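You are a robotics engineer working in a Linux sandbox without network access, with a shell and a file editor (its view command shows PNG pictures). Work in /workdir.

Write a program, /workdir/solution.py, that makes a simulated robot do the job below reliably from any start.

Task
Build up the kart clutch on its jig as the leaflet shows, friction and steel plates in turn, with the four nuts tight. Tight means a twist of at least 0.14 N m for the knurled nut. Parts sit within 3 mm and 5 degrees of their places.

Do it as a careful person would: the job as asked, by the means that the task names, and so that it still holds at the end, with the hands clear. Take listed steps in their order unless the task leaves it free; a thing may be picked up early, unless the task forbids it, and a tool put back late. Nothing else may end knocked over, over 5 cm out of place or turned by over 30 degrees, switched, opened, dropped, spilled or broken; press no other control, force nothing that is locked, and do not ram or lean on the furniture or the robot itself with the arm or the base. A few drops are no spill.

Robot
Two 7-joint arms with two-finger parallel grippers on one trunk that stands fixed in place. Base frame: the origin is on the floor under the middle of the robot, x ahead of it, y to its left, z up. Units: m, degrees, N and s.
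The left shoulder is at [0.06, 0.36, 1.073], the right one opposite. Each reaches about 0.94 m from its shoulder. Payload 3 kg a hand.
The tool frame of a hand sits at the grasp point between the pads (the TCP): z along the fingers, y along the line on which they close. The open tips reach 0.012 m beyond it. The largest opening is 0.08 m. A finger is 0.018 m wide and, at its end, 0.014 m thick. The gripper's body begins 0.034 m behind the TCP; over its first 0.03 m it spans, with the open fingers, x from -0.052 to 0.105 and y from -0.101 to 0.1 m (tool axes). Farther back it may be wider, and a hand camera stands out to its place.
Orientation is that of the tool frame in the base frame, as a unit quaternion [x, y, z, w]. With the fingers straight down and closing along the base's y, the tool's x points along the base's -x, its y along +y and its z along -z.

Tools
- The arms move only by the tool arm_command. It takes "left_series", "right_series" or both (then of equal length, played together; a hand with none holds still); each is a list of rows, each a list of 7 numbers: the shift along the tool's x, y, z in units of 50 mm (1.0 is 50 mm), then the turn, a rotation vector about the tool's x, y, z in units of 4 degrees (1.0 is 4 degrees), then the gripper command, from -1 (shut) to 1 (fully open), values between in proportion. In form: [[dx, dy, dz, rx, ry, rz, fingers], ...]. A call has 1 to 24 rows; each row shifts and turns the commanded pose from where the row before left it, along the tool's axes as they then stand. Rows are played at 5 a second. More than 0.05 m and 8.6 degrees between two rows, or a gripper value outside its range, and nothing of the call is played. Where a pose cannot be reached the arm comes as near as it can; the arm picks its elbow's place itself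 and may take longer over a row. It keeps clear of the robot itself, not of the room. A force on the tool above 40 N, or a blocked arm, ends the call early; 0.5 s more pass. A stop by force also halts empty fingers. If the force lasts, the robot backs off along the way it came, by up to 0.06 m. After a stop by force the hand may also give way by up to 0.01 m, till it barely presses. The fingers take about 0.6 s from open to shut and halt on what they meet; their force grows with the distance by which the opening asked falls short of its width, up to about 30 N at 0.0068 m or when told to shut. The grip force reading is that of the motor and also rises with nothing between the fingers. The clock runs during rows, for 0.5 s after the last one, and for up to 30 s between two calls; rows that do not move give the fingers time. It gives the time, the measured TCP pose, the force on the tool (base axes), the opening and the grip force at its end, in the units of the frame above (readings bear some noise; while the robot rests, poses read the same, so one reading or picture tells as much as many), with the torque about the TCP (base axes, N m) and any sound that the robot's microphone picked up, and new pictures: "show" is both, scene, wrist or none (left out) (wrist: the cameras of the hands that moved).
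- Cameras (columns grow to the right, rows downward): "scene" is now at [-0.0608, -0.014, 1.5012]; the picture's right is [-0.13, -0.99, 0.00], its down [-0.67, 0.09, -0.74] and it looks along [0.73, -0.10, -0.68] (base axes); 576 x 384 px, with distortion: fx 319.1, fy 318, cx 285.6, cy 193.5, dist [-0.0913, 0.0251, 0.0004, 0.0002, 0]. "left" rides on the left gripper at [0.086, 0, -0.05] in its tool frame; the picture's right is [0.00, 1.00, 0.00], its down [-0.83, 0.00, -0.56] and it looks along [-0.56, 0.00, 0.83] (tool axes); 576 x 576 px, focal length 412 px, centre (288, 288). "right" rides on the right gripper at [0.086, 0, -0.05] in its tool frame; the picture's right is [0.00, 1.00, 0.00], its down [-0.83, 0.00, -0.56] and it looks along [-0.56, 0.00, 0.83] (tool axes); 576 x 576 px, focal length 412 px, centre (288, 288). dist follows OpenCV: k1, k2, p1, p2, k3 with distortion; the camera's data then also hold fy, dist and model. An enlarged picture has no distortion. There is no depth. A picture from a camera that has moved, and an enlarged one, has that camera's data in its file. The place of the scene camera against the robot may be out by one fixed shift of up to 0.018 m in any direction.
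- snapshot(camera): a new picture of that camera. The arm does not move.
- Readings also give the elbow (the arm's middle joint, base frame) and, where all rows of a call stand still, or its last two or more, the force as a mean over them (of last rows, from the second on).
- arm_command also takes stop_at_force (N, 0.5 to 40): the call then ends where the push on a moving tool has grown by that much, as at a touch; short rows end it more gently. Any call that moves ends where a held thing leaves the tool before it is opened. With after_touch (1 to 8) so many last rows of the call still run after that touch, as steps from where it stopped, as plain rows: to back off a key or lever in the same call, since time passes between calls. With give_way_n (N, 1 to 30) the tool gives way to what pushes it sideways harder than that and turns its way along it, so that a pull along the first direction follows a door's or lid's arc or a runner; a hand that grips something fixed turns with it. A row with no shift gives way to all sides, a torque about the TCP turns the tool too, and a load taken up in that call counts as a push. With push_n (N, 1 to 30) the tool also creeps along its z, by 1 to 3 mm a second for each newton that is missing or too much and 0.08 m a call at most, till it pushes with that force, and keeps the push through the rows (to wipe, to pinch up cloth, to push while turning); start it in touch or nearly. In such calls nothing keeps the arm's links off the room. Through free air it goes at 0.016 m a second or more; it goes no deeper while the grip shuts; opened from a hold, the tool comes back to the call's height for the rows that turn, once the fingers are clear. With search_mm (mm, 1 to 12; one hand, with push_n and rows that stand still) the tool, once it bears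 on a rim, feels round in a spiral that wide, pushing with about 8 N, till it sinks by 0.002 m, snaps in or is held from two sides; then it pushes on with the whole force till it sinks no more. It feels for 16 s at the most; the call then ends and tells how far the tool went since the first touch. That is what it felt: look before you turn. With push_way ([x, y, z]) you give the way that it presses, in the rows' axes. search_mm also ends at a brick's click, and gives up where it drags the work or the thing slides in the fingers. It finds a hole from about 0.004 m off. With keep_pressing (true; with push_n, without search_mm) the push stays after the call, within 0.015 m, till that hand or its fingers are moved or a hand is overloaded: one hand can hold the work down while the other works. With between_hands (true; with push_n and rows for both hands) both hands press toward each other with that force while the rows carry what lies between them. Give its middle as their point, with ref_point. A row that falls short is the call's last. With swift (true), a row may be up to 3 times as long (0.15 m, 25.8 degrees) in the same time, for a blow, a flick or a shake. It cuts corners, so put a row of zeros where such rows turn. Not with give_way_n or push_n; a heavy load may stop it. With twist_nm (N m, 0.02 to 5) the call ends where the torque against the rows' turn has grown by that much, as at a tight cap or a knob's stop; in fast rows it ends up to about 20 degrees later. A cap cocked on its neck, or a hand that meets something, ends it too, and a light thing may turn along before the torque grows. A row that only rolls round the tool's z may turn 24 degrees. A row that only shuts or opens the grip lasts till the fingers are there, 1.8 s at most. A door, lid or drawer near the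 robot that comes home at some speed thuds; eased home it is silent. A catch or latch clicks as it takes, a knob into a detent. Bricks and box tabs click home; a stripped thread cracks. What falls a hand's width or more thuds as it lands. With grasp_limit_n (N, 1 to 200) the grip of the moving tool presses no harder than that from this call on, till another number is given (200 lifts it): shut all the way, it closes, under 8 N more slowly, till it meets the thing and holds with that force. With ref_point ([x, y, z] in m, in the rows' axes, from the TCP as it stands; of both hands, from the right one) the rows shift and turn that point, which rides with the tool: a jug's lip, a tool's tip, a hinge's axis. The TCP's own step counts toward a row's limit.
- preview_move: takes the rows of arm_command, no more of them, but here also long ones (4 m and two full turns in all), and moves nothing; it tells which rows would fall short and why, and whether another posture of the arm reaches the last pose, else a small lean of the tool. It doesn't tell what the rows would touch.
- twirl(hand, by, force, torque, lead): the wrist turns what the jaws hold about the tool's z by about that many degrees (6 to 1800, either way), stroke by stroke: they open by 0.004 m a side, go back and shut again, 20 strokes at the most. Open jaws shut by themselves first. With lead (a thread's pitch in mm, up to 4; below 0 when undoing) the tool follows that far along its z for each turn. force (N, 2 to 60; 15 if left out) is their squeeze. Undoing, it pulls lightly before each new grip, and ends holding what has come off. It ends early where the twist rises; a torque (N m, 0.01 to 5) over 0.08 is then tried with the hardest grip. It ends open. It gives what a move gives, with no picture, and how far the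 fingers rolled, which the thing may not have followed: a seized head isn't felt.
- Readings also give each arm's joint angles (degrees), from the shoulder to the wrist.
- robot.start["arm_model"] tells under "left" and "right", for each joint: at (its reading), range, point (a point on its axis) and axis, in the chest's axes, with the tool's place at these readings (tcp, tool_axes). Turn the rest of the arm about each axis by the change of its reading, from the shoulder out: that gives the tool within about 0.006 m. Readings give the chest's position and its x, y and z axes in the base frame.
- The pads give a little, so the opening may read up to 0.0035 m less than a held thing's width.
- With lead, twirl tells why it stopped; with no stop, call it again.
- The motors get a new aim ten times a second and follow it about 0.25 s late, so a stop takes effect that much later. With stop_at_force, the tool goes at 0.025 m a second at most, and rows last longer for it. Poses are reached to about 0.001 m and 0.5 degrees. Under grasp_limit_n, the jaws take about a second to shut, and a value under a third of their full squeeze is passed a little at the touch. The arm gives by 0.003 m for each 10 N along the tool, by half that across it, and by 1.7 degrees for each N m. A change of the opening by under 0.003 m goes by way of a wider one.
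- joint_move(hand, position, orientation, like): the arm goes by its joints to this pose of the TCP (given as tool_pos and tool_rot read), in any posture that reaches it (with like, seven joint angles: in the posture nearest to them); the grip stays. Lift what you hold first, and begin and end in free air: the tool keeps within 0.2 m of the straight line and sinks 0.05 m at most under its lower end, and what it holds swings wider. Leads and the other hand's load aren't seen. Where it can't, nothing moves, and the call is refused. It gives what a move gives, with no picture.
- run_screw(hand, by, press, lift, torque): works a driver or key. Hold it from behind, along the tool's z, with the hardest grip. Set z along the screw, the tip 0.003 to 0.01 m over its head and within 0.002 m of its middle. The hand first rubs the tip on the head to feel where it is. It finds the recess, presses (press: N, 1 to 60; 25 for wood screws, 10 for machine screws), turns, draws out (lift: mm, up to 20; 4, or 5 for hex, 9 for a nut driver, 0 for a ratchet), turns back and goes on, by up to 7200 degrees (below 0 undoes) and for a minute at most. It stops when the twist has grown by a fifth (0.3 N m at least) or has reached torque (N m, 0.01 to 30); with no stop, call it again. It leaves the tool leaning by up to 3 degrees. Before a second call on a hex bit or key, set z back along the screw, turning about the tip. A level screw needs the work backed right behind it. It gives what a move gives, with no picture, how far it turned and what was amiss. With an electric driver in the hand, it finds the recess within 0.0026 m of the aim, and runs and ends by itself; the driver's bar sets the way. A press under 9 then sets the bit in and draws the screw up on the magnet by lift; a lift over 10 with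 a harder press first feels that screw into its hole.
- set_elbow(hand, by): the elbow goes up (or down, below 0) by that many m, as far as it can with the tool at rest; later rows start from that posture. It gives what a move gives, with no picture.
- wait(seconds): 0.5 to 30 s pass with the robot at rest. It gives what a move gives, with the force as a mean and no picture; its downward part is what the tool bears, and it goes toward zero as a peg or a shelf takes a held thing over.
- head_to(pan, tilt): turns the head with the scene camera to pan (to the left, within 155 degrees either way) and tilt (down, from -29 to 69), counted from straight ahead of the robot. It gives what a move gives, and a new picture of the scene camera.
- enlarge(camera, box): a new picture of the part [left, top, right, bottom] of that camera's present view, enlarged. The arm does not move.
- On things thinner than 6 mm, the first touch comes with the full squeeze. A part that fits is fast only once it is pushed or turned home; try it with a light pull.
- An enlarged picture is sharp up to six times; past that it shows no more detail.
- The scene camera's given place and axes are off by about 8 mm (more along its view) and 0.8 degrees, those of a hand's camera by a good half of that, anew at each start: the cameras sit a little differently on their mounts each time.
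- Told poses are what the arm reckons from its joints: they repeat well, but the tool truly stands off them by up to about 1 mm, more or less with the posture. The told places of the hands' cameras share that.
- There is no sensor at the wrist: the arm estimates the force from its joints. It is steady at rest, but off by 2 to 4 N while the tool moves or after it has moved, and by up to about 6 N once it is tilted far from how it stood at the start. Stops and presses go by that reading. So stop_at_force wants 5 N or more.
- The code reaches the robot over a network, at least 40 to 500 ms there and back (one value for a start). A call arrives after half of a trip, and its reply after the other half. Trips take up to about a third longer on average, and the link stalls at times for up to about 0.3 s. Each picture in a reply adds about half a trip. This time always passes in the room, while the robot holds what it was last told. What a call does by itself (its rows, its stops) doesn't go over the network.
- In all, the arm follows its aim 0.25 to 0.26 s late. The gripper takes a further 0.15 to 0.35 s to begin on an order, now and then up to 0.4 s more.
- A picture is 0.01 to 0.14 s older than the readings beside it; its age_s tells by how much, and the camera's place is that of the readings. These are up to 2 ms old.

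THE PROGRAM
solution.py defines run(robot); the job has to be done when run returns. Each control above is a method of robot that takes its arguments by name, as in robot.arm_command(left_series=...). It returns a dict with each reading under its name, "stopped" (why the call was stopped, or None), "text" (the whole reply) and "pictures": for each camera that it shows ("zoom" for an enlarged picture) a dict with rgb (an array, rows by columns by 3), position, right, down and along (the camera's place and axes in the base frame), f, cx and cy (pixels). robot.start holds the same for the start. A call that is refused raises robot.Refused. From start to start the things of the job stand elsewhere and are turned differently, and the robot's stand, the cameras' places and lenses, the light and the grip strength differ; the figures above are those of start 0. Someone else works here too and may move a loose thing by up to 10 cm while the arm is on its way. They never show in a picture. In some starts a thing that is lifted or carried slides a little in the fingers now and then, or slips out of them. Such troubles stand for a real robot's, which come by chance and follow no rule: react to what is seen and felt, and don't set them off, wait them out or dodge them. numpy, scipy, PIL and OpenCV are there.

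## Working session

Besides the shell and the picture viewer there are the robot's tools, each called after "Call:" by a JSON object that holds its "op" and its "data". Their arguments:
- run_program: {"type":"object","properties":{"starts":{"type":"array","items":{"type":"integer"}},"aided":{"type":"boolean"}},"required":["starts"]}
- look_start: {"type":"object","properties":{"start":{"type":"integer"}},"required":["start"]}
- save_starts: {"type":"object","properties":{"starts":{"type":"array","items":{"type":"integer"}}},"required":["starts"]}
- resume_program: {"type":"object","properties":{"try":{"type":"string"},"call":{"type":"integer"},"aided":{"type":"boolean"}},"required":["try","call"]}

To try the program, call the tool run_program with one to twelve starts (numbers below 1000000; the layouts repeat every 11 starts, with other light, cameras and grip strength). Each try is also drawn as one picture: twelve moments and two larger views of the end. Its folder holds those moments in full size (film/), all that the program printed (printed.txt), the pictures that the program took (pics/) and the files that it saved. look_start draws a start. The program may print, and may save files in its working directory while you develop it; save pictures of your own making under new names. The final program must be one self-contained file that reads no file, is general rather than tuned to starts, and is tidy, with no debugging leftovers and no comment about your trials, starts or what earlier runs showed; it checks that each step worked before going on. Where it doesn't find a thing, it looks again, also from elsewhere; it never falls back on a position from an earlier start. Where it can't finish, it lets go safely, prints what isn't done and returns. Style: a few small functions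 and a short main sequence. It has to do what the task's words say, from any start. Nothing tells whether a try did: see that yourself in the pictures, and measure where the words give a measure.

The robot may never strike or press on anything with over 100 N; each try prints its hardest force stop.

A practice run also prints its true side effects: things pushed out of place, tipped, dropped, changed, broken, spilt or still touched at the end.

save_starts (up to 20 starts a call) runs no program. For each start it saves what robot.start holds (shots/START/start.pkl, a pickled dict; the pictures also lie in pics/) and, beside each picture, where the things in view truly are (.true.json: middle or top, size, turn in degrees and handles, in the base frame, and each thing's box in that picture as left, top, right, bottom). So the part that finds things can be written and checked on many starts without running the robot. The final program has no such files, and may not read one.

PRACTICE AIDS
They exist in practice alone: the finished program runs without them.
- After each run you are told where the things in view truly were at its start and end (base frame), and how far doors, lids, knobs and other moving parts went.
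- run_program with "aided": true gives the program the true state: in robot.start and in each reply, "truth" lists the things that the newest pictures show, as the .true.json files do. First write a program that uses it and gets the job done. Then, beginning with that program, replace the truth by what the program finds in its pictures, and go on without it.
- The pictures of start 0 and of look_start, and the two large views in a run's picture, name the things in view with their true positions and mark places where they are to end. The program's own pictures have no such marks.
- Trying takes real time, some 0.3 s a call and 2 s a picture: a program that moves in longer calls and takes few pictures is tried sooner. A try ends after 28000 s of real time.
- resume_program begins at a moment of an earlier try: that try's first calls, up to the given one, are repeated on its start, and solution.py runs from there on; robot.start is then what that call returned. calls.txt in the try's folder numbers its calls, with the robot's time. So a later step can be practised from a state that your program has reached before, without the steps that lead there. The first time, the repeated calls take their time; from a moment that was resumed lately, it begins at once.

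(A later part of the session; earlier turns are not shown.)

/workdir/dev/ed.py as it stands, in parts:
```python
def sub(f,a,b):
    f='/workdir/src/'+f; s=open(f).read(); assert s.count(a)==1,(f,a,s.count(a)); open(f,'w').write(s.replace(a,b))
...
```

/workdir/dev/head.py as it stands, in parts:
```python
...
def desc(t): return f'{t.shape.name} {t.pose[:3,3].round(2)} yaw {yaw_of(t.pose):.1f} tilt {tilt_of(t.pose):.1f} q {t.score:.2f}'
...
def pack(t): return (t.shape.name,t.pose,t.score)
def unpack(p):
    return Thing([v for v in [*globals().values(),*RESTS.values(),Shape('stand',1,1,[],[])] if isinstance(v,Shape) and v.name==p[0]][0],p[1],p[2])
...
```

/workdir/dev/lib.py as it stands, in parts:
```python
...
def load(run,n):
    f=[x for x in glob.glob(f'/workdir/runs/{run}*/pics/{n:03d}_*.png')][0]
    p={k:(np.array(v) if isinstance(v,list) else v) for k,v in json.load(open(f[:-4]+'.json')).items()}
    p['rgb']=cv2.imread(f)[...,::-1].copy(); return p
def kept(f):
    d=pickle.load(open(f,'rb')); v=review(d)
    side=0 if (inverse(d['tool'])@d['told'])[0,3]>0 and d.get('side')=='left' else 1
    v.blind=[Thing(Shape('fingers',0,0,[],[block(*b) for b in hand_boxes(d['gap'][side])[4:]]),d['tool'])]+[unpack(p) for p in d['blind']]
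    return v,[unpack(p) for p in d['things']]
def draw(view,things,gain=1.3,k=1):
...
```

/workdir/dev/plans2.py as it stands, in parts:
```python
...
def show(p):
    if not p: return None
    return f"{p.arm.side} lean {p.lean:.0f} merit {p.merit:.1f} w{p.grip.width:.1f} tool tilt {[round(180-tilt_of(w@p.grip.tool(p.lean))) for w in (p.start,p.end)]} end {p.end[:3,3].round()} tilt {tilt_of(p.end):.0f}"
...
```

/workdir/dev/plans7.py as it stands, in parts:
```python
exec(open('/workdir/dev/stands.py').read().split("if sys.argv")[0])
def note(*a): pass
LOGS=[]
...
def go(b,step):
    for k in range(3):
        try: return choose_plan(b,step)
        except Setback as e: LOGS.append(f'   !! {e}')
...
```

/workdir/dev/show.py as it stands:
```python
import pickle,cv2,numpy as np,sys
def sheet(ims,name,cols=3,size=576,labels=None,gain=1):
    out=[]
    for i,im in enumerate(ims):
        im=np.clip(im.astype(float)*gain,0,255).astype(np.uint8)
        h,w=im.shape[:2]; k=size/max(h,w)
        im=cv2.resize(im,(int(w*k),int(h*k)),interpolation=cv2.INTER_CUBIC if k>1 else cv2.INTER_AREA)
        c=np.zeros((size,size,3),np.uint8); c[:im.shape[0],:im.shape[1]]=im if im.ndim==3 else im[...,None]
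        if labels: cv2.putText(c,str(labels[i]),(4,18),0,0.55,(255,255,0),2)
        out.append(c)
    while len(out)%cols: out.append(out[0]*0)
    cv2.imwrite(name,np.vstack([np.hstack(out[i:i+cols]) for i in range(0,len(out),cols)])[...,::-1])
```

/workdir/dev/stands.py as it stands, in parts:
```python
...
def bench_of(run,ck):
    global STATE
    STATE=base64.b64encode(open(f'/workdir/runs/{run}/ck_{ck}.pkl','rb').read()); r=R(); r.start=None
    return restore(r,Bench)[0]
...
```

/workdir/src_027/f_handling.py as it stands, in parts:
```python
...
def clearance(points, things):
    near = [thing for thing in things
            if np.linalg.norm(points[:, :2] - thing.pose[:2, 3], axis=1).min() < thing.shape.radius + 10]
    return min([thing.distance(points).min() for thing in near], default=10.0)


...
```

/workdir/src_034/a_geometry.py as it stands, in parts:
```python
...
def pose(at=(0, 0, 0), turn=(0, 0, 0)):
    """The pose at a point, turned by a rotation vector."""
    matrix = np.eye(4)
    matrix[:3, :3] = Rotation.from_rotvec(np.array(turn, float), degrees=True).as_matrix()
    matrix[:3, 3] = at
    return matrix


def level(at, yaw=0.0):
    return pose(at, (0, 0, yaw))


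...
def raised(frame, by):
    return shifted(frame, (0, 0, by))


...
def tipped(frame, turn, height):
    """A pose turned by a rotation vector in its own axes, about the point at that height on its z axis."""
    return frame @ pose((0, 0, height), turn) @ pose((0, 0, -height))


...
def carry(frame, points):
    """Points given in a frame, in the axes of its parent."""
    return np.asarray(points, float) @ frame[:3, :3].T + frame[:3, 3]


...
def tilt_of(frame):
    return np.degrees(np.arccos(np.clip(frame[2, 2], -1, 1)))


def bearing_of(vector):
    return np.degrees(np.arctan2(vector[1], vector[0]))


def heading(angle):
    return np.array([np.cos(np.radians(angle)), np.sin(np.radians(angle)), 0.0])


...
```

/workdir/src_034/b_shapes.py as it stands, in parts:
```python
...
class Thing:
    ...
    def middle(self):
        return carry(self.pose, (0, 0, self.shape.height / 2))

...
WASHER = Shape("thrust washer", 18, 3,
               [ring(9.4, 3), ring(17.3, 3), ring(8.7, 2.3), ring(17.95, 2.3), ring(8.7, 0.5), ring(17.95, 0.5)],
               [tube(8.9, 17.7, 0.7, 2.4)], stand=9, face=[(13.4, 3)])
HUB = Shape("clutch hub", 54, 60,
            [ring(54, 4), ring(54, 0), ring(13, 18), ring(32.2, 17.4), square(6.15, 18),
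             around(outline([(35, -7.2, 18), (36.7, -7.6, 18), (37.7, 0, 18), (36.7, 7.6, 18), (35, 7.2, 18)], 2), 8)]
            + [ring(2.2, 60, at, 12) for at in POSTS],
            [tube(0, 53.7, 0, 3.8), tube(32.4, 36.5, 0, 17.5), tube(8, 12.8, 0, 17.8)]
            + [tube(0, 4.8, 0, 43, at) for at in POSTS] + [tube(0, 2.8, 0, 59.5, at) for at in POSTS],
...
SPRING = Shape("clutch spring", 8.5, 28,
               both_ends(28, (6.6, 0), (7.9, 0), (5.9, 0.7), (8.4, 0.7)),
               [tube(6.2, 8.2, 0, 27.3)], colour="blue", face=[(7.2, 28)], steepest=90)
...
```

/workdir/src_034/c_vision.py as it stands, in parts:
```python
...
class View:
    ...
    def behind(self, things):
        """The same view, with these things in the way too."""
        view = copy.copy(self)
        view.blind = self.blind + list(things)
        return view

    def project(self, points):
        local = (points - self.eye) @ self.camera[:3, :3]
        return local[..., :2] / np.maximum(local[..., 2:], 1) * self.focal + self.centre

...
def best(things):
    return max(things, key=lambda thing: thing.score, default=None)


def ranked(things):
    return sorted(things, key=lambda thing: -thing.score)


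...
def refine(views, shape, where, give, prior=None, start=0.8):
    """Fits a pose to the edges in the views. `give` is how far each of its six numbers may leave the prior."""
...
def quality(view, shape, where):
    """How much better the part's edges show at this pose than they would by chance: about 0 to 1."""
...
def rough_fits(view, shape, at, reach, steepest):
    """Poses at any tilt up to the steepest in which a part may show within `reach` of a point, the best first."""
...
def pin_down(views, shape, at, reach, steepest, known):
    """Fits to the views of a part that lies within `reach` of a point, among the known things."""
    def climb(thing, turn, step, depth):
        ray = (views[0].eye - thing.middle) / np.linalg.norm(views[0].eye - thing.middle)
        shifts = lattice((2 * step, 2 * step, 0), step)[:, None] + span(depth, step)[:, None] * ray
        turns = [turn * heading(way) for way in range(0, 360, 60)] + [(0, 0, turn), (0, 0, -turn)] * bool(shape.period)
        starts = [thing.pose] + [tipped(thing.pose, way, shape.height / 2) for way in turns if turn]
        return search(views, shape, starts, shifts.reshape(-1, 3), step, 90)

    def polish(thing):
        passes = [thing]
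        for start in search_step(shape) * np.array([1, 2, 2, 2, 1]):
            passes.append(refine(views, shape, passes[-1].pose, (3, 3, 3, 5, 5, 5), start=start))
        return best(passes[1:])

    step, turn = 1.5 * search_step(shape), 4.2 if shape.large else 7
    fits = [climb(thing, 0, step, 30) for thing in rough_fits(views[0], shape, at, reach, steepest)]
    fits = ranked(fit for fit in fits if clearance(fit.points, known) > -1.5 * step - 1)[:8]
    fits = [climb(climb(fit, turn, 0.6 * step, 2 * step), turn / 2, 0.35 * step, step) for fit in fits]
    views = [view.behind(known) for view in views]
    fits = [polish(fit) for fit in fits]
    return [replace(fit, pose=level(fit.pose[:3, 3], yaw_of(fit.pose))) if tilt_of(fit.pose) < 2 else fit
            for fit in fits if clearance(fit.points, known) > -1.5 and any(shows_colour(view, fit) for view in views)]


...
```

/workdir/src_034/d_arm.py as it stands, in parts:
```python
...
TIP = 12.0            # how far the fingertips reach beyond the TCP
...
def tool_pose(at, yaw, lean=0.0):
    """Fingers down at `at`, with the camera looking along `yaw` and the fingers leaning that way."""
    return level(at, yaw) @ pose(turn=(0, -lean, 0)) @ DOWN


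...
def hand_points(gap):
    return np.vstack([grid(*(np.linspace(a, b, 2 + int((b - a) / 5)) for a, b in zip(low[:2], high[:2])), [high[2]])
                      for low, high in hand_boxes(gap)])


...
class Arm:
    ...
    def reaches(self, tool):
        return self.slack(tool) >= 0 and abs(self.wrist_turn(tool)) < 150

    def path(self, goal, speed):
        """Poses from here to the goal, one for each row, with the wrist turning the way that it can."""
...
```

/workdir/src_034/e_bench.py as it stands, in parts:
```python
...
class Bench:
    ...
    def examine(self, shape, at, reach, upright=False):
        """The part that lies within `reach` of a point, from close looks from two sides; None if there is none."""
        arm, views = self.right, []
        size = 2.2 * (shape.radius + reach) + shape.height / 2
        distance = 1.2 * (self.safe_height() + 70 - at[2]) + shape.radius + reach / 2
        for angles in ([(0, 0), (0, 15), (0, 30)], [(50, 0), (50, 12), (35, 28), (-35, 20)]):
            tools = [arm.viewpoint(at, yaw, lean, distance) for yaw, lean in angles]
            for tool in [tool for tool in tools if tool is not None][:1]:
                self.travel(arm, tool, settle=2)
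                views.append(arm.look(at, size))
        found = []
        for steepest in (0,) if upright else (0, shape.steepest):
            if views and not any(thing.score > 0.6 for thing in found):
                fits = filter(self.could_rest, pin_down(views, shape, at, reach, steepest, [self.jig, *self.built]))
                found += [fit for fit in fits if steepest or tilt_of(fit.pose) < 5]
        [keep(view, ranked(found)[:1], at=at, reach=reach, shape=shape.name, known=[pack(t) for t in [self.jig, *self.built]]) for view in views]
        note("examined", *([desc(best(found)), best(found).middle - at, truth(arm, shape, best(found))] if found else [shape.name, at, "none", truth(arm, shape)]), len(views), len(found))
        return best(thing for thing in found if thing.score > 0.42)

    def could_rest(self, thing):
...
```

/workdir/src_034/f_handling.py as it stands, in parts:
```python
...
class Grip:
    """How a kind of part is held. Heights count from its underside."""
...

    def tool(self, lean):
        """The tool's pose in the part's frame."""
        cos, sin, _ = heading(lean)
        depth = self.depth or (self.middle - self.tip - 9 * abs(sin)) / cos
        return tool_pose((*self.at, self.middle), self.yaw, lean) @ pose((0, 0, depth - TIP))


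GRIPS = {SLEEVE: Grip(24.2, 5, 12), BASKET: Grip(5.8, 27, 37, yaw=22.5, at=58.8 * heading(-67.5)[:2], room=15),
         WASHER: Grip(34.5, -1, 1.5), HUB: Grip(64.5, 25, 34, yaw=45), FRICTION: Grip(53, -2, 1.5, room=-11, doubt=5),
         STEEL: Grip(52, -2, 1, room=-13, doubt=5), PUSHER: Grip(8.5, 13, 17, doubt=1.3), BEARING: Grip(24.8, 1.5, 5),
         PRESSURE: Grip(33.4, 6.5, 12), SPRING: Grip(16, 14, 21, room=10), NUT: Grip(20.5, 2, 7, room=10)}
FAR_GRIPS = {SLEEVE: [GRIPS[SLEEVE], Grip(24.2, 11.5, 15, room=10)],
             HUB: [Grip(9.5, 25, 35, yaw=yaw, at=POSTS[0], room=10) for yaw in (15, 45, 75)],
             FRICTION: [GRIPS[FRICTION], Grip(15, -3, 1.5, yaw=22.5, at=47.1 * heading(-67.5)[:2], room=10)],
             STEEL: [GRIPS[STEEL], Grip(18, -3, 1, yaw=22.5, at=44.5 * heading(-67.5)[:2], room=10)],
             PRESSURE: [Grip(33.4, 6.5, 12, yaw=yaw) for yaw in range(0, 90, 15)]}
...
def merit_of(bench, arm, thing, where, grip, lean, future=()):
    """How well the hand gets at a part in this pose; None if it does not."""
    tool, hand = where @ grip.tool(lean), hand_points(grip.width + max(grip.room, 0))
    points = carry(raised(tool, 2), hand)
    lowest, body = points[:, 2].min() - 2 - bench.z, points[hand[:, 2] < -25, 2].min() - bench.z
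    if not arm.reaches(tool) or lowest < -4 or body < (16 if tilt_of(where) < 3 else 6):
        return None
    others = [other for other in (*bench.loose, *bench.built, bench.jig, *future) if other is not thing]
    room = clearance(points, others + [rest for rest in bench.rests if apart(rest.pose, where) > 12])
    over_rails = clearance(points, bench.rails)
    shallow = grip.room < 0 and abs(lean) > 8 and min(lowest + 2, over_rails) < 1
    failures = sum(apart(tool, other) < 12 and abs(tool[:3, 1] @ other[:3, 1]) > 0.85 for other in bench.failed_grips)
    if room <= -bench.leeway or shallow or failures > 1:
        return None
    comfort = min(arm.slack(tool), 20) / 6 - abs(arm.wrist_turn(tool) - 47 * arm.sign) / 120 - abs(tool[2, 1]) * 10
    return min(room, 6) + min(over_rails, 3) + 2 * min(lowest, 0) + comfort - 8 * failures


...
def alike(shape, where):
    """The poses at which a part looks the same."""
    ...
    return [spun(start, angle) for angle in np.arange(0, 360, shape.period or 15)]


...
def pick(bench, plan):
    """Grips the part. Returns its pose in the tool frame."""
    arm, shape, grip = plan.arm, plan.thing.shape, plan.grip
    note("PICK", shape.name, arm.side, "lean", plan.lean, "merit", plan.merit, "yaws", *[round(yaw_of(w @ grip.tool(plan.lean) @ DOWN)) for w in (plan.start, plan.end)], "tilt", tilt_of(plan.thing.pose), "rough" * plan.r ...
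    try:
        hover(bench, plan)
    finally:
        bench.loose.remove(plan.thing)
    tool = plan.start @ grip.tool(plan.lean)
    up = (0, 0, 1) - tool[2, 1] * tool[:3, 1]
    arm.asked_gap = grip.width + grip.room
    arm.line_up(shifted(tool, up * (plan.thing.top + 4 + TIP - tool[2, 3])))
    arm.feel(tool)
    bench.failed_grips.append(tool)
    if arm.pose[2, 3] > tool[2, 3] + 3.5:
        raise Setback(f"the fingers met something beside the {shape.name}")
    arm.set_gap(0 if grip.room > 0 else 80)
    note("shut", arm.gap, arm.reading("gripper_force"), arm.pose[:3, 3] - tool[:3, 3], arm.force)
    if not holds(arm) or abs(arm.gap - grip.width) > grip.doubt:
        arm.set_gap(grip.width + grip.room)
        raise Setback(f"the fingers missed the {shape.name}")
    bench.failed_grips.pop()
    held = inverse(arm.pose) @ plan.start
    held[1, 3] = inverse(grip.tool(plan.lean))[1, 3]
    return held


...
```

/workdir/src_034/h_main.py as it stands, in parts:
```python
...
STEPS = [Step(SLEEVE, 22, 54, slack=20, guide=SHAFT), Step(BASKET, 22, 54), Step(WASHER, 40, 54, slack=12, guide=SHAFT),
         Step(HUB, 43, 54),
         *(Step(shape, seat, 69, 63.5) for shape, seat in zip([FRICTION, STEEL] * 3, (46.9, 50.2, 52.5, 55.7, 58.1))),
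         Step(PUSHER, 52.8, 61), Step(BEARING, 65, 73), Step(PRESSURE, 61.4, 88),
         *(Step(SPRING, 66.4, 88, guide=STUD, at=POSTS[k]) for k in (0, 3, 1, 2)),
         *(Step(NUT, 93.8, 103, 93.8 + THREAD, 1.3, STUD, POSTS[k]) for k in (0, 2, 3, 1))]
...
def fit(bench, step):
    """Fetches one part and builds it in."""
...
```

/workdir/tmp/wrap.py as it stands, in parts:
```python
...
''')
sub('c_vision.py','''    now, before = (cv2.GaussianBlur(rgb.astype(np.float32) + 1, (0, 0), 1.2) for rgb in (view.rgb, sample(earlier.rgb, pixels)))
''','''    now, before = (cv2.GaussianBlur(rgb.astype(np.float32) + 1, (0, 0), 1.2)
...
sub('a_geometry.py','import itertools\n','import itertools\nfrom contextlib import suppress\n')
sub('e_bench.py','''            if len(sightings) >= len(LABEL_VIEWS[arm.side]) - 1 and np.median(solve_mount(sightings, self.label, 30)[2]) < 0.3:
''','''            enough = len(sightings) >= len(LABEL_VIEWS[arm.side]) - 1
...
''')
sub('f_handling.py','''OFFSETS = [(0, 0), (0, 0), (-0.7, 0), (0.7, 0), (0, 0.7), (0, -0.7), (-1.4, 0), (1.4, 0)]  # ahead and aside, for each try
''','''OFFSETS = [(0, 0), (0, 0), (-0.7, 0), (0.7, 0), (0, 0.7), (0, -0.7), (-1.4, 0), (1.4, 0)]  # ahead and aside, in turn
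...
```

```bash
cd /workdir && cat > tmp/e.py <<'EOF'
import sys; sys.path.insert(0,'/workdir/dev')
from ed import *
# known things are not found a second time
sub('c_vision.py','''    def polish(thing):''','''    def is_new(thing, overlap):
        twins = [other for other in known if other.shape is shape and np.linalg.norm(other.middle - thing.middle) < 4]
        return not twins and clearance(thing.points, known) > -overlap

    def polish(thing):''')
sub('c_vision.py','''ranked(fit for fit in fits if clearance(fit.points, known) > -1.5 * step - 1)[:8]''','''ranked(fit for fit in fits if is_new(fit, 1.5 * step + 1))[:8]''')
sub('c_vision.py','''if clearance(fit.points, known) > -1.5 and any(''','''if is_new(fit, 1.5) and any(''')
sub('e_bench.py','''        return best(thing for thing in found if thing.score > 0.42)
''','''        return best(replace(thing, pose=raised(thing.pose, max(self.z - thing.pose[2, 3], 0)))
                    for thing in found if thing.score > 0.42)
''')
# grips
sub('f_handling.py','''    def tool(self, lean):
        """The tool's pose in the part's frame."""
        cos, sin, _ = heading(lean)
        depth = self.depth or (self.middle - self.tip - 9 * abs(sin)) / cos
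        return tool_pose((*self.at, self.middle), self.yaw, lean) @ pose((0, 0, depth - TIP))
''','''    def bite(self, lean):
        """How far the fingertips reach past the middle of the contact."""
        cos, sin, _ = heading(lean)
        return self.depth or (self.middle - self.tip - 9 * abs(sin)) / cos

    def tool(self, lean):
        """The tool's pose in the part's frame."""
        return tool_pose((*self.at, self.middle), self.yaw, lean) @ pose((0, 0, self.bite(lean) - TIP))
''')
sub('f_handling.py','''             HUB: [Grip(9.5,''','''             WASHER: [GRIPS[WASHER]] + [Grip(34.5, -1, 1.5, at=(x, 0), room=6) for x in (-5, 5)],
             HUB: [Grip(9.5,''')
sub('f_handling.py','''    shallow = grip.room < 0 and abs(lean) > 8 and min(lowest + 2, over_rails) < 1
''','''    if grip.room < 0:
        shallow = (abs(lean) > 8 and over_rails < 1) or (lowest < -1 and (abs(lean) > 8 or not bench.leeway))
    else:
        shallow = not thing.shape.large and grip.bite(lean) < 0
''')
sub('f_handling.py','''    tool = plan.start @ grip.tool(plan.lean)
    up = (0, 0, 1)''','''    tool = plan.start @ grip.tool(plan.lean)
    tool = raised(tool, max(bench.z - 2 - carry(tool, hand_points(grip.width))[:, 2].min(), 0))
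    up = (0, 0, 1)''')
EOF
python3 tmp/e.py; cat > dev/plans8.py <<'EOF'
exec(open('/workdir/dev/plans7.py').read().split("if sys.argv[1]=='cases'")[0])
def fit_of(run,c): return unpack(pickle.load(open(sorted(glob.glob(f'/workdir/runs/{run}/k{c:04d}_*.pkl'))[0],'rb'))['things'][0])
def again(run,c):
    fs=sorted(glob.glob(f'/workdir/runs/{run}/k{int(c):04d}_*.pkl')); d=pickle.load(open(fs[0],'rb'))
    views=[kept(f)[0] for f in fs]; shape=unpack((d['shape'],0,0)).shape; known=[unpack(p) for p in d['known']]
    for st in (0,shape.steepest):
        fits=ranked(pin_down(views,shape,np.array(d['at']),d['reach'],st,known)); print('  ',run,c,st,[(desc(f),f.middle) for f in fits[:2]],flush=True)
    return fits[0] if fits else None
cases={'68':lambda:(7,fit_of('034_start68',333)),'76':lambda:(2,fit_of('034_start76',156)),'72':lambda:(9,fit_of('034_start72',442)),'72b':lambda:(9,fit_of('034_start72',552)),
       '74':lambda:(15,[again('034_start74',c) for c in (856,901,826)][-1])}
for k in sys.argv[1:]:
    run='034_start'+k[:2]; ck,t=cases[k]()
    b=bench_of(run,ck); b.failed_grips=[]; t0=time.time(); LOGS.clear()
    t.pose[2,3]=max(t.pose[2,3],b.z)
    b.loose=[o for o in b.loose if o.shape is not t.shape]+[t]
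    p=go(b,STEPS[ck]); print(run,'\n'+'\n'.join(LOGS),'\n   ->',show(p),round(time.time()-t0),'s',flush=True)
EOF
(python3 dev/plans8.py 68 76 72 72b > tmp/p0.txt 2>&1 & python3 dev/plans8.py 74 > tmp/p1.txt 2>&1; wait); cat tmp/p0.txt tmp/p1.txt
```

```text
034_start68 
   move steel plate [ 754. -347.] right lean 0 merit -5.5 w18.0 tool tilt [0, 0] end [ 660. -357.  751.] tilt 0 
   -> right lean 4 merit 18.3 w52.0 tool tilt [4, 4] end [ 834. -170.  802.] tilt 0 2 s
034_start76 
   !! the thrust washer is out of reach 
   -> right lean 4 merit 10.8 w34.5 tool tilt [4, 4] end [ 835. -171.  780.] tilt 0 2 s
034_start72 
 
   -> right lean 7 merit 10.5 w8.5 tool tilt [44, 7] end [ 835. -170.  792.] tilt 0 0 s
034_start72 
   move pusher [ 709. -150.] rough right lean 0 merit 13.2 w18.9 tool tilt [0, 0] end [ 815. -470.  739.] tilt 0 
   -> right lean 7 merit 18.1 w8.5 tool tilt [43, 7] end [ 835. -170.  792.] tilt 0 6 s
   034_start74 856 0 [('clutch spring [ 837.12 -126.42  793.23] yaw -0.0 tilt 3.7 q 0.47', array([ 836.47, -125.77,  807.2 ])), ('clutch spring [ 836.15 -125.19  792.09] yaw -0.0 tilt 6.2 q 0.47', array([ 836.3 , -123.68,  806.01]))]
   034_start74 856 90 [('clutch spring [ 834.24 -141.93  820.92] yaw 0.1 tilt 56.1 q 0.55', array([ 823.87, -147.19,  828.72])), ('clutch spring [ 833.   -138.26  824.24] yaw -0.9 tilt 61.5 q 0.53', array([ 823.16, -145.63,  830.93]))]
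   034_start74 901 0 [('clutch spring [ 842.48 -124.7   794.08] yaw -0.3 tilt 13.9 q 0.48', array([ 839.13, -124.89,  807.67])), ('clutch spring [ 838.55 -125.48  793.12] yaw 0.1 tilt 5.7 q 0.47', array([ 837.22, -125.12,  807.05]))]
   034_start74 901 90 [('clutch spring [ 834.3  -140.81  819.74] yaw 0.7 tilt 54.8 q 0.56', array([ 824.21, -146.2 ,  827.81])), ('clutch spring [ 834.3  -140.89  820.02] yaw 3.2 tilt 56.0 q 0.56', array([ 824.07, -146.39,  827.84]))]
   034_start74 826 0 [('clutch spring [ 835.36 -123.51  795.24] yaw -0.0 tilt 4.2 q 0.46', array([ 835.31, -124.53,  809.2 ]))]
   034_start74 826 90 [('clutch spring [ 834.66 -141.95  821.12] yaw 2.0 tilt 56.7 q 0.55', array([ 824.11, -147.01,  828.82])), ('clutch spring [ 834.17 -141.89  820.92] yaw -0.1 tilt 56.0 q 0.55', array([ 823.79, -147.06,  828.75]))]
034_start74 
 
   -> right lean 0 merit 20.0 w16.0 tool tilt [57, 0] end [ 816. -189.  806.] tilt 0 1 s
```

```bash
cd /workdir && cat > tmp/v74.py <<'EOF'
exec(open('/workdir/dev/lib.py').read())
fs=sorted(glob.glob('/workdir/runs/034_start74/k0826_*.pkl')); d=pickle.load(open(fs[0],'rb'))
views=[kept(f)[0] for f in fs]; known=[unpack(p) for p in d['known']]
print([x for x in (d['truth']['things'] if isinstance(d['truth'],dict) else d['truth']) if x['name']=='clutch spring' and x['tilt']>50])
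vs=[v.behind(known) for v in views]; out=[]
for yaw in range(0,180,15):
    p=tipped(level((836,-129,815-14),yaw),(0,90,0),14)
    f=refine(vs,SPRING,p,(3,3,3,5,5,5),start=1.5); f=refine(vs,SPRING,f.pose,(3,3,3,5,5,5),start=0.8); out.append(f)
f=best(out); print(desc(f),f.middle,bearing_of(f.pose[:2,2]),[quality(v,SPRING,f.pose) for v in vs],clearance(f.points,known))
pickle.dump(pack(f),open('/workdir/tmp/stray74.pkl','wb'))
r=rough_fits(views[0],SPRING,np.array(d['at']),d['reach'],90)
print([(i,round(t.score,2),t.middle.round(),round(tilt_of(t.pose))) for i,t in enumerate(r) if i<8 or (np.linalg.norm(views[0].project(t.middle)-views[0].project(f.middle))<15 and abs(t.pose[:3,2]@f.pose[:3,2])>.85)])
sheet([draw(v,[f],1.5,1.4) for v in vs],'/workdir/tmp/a.png',2,800)
EOF
python3 tmp/v74.py; cat > tmp/v76.py <<'EOF'
import sys; sys.argv=['x']
exec(open('/workdir/dev/plans8.py').read().split("for k in sys.argv")[0])
ck,t=cases['76'](); b=bench_of('034_start76',ck); b.failed_grips=[]
for g in FAR_GRIPS[WASHER]:
    for lean in (0,4,7):
        r=[]
        for w in alike(WASHER,t.pose):
            tool=w@g.tool(lean); pts=carry(raised(tool,2),hand_points(g.width+g.room))
            r.append(round(clearance(pts,[*b.built,b.jig]),1) if b.right.reaches(tool) else None)
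        print(g.at,lean,r)
print([desc(x) for x in b.built])
EOF
python3 tmp/v76.py
```

```text
[{'name': 'clutch spring', 'centre': [0.836, -0.129, 0.815], 'size': [0.017, 0.017, 0.028], 'yaw': 168.0, 'tilt': 91, 'foot_top_z': [0.804, 0.825]}]
clutch spring [ 833.05 -142.43  814.57] yaw 78.6 tilt 90.0 q 0.59 [ 835.81 -128.7   814.57] 78.60396352973471 [0.5816594814456205, 0.592741398191766] 0.33160799467686974
[(0, np.float64(0.71), array([ 895., -163.,  834.]), 90), (1, np.float64(0.7), array([ 855., -156.,  834.]), 45), (2, np.float64(0.69), array([ 895., -134.,  834.]), 60), (3, np.float64(0.69), array([ 888., -166.,  834.]), 60), (4, np.float64(0.68), array([ 855., -158.,  834.]), 45), (5, np.float64(0.67), array([ 896., -168.,  834.]), 60), (6, np.float64(0.65), array([ 819., -173.,  834.]), 90), (7, np.float64(0.65), array([ 889., -207.,  834.]), 90)]
(0, 0) 0 [np.float64(-1.9), np.float64(-1.9), np.float64(-2.0), np.float64(-1.8), np.float64(-1.9), np.float64(-1.9), np.float64(-1.7), np.float64(-3.7), np.float64(-3.7), np.float64(-3.7), np.float64(-2.0), np.float64(-1.8), np.float64(-1.9), np.float64(-1.9), np.float64(-2.0), None, None, None, None, np.float64(-3.7), np.float64(-3.7), np.float64(-3.7), np.float64(-2.0), np.float64(-1.8)]
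(0, 0) 4 [np.float64(-1.5), np.float64(-1.9), np.float64(-1.6), np.float64(-1.9), np.float64(-1.9), np.float64(-1.6), np.float64(-1.7), np.float64(-2.8), np.float64(-3.4), np.float64(-3.7), np.float64(-2.0), np.float64(-2.0), np.float64(-1.8), np.float64(-1.4), np.float64(-1.7), None, None, None, None, np.float64(-3.7), np.float64(-3.1), np.float64(-2.5), np.float64(-1.9), np.float64(-1.8)]
(0, 0) 7 [np.float64(-1.8), np.float64(-1.7), np.float64(-1.3), np.float64(-2.0), np.float64(-2.0), np.float64(-1.4), np.float64(-1.8), np.float64(-2.1), np.float64(-3.2), np.float64(-3.7), np.float64(-2.0), np.float64(-1.7), np.float64(-1.6), np.float64(-1.9), np.float64(-1.2), None, None, None, None, np.float64(-3.7), np.float64(-2.6), np.float64(-1.6), np.float64(-1.9), np.float64(-1.8)]
(-5, 0) 0 [np.float64(-1.9), np.float64(-1.8), np.float64(-1.9), np.float64(-1.4), np.float64(-1.7), np.float64(-2.0), np.float64(-1.6), np.float64(-3.7), np.float64(-3.7), np.float64(-3.7), np.float64(-1.7), np.float64(-1.8), np.float64(-1.7), np.float64(-1.9), np.float64(-1.8), None, None, None, None, np.float64(-3.7), np.float64(-3.7), np.float64(-1.4), np.float64(-1.8), np.float64(-1.8)]
(-5, 0) 4 [np.float64(-1.9), np.float64(-1.9), np.float64(-2.0), np.float64(-1.7), np.float64(-1.4), np.float64(-1.5), np.float64(-1.5), np.float64(-2.5), np.float64(-3.1), np.float64(-3.7), np.float64(-1.6), np.float64(-1.5), np.float64(-1.9), np.float64(-1.8), np.float64(-1.4), None, None, None, None, np.float64(-3.4), np.float64(-2.8), np.float64(-1.4), np.float64(-1.6), np.float64(-1.3)]
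(-5, 0) 7 [np.float64(-1.8), np.float64(-2.0), np.float64(-1.9), np.float64(-1.7), np.float64(-2.0), np.float64(-1.6), np.float64(-1.5), np.float64(-1.6), np.float64(-2.6), np.float64(-3.7), np.float64(-1.9), np.float64(-1.9), np.float64(-2.0), np.float64(-1.3), np.float64(-0.7), None, None, None, None, np.float64(-3.2), np.float64(-2.1), np.float64(-1.4), np.float64(-1.6), np.float64(-1.3)]
(5, 0) 0 [np.float64(-1.7), np.float64(-1.9), np.float64(-1.8), np.float64(-1.8), np.float64(-1.9), np.float64(-1.9), np.float64(-3.7), np.float64(-3.7), np.float64(-3.7), np.float64(-1.4), np.float64(-1.8), np.float64(-1.8), np.float64(-1.9), np.float64(-1.8), np.float64(-1.9), None, None, None, np.float64(-1.6), np.float64(-3.7), np.float64(-3.7), np.float64(-3.7), np.float64(-1.7), np.float64(-1.8)]
(5, 0) 4 [np.float64(-1.9), np.float64(-1.3), np.float64(-0.9), np.float64(-1.8), np.float64(-1.9), np.float64(-2.0), np.float64(-2.5), np.float64(-3.1), np.float64(-3.7), np.float64(-1.4), np.float64(-1.9), np.float64(-1.9), np.float64(-2.0), np.float64(-1.9), np.float64(-1.7), None, None, None, np.float64(-1.6), np.float64(-3.7), np.float64(-3.4), np.float64(-2.8), np.float64(-1.9), np.float64(-1.8)]
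(5, 0) 7 [np.float64(-1.8), np.float64(-1.4), np.float64(-0.9), np.float64(-1.4), np.float64(-1.7), np.float64(-1.9), np.float64(-1.7), np.float64(-2.6), np.float64(-3.7), np.float64(-1.5), np.float64(-1.7), np.float64(-1.8), np.float64(-2.0), np.float64(-1.9), np.float64(-2.0), None, None, None, np.float64(-1.6), np.float64(-3.7), np.float64(-3.2), np.float64(-2.1), np.float64(-1.8), np.float64(-1.7)]
['bronze sleeve [ 835.36 -171.    761.4 ] yaw -0.2 tilt 0.1 q 0.68', 'clutch basket [ 835.24 -171.09  761.91] yaw -1.0 tilt 0.2 q 0.69']
```

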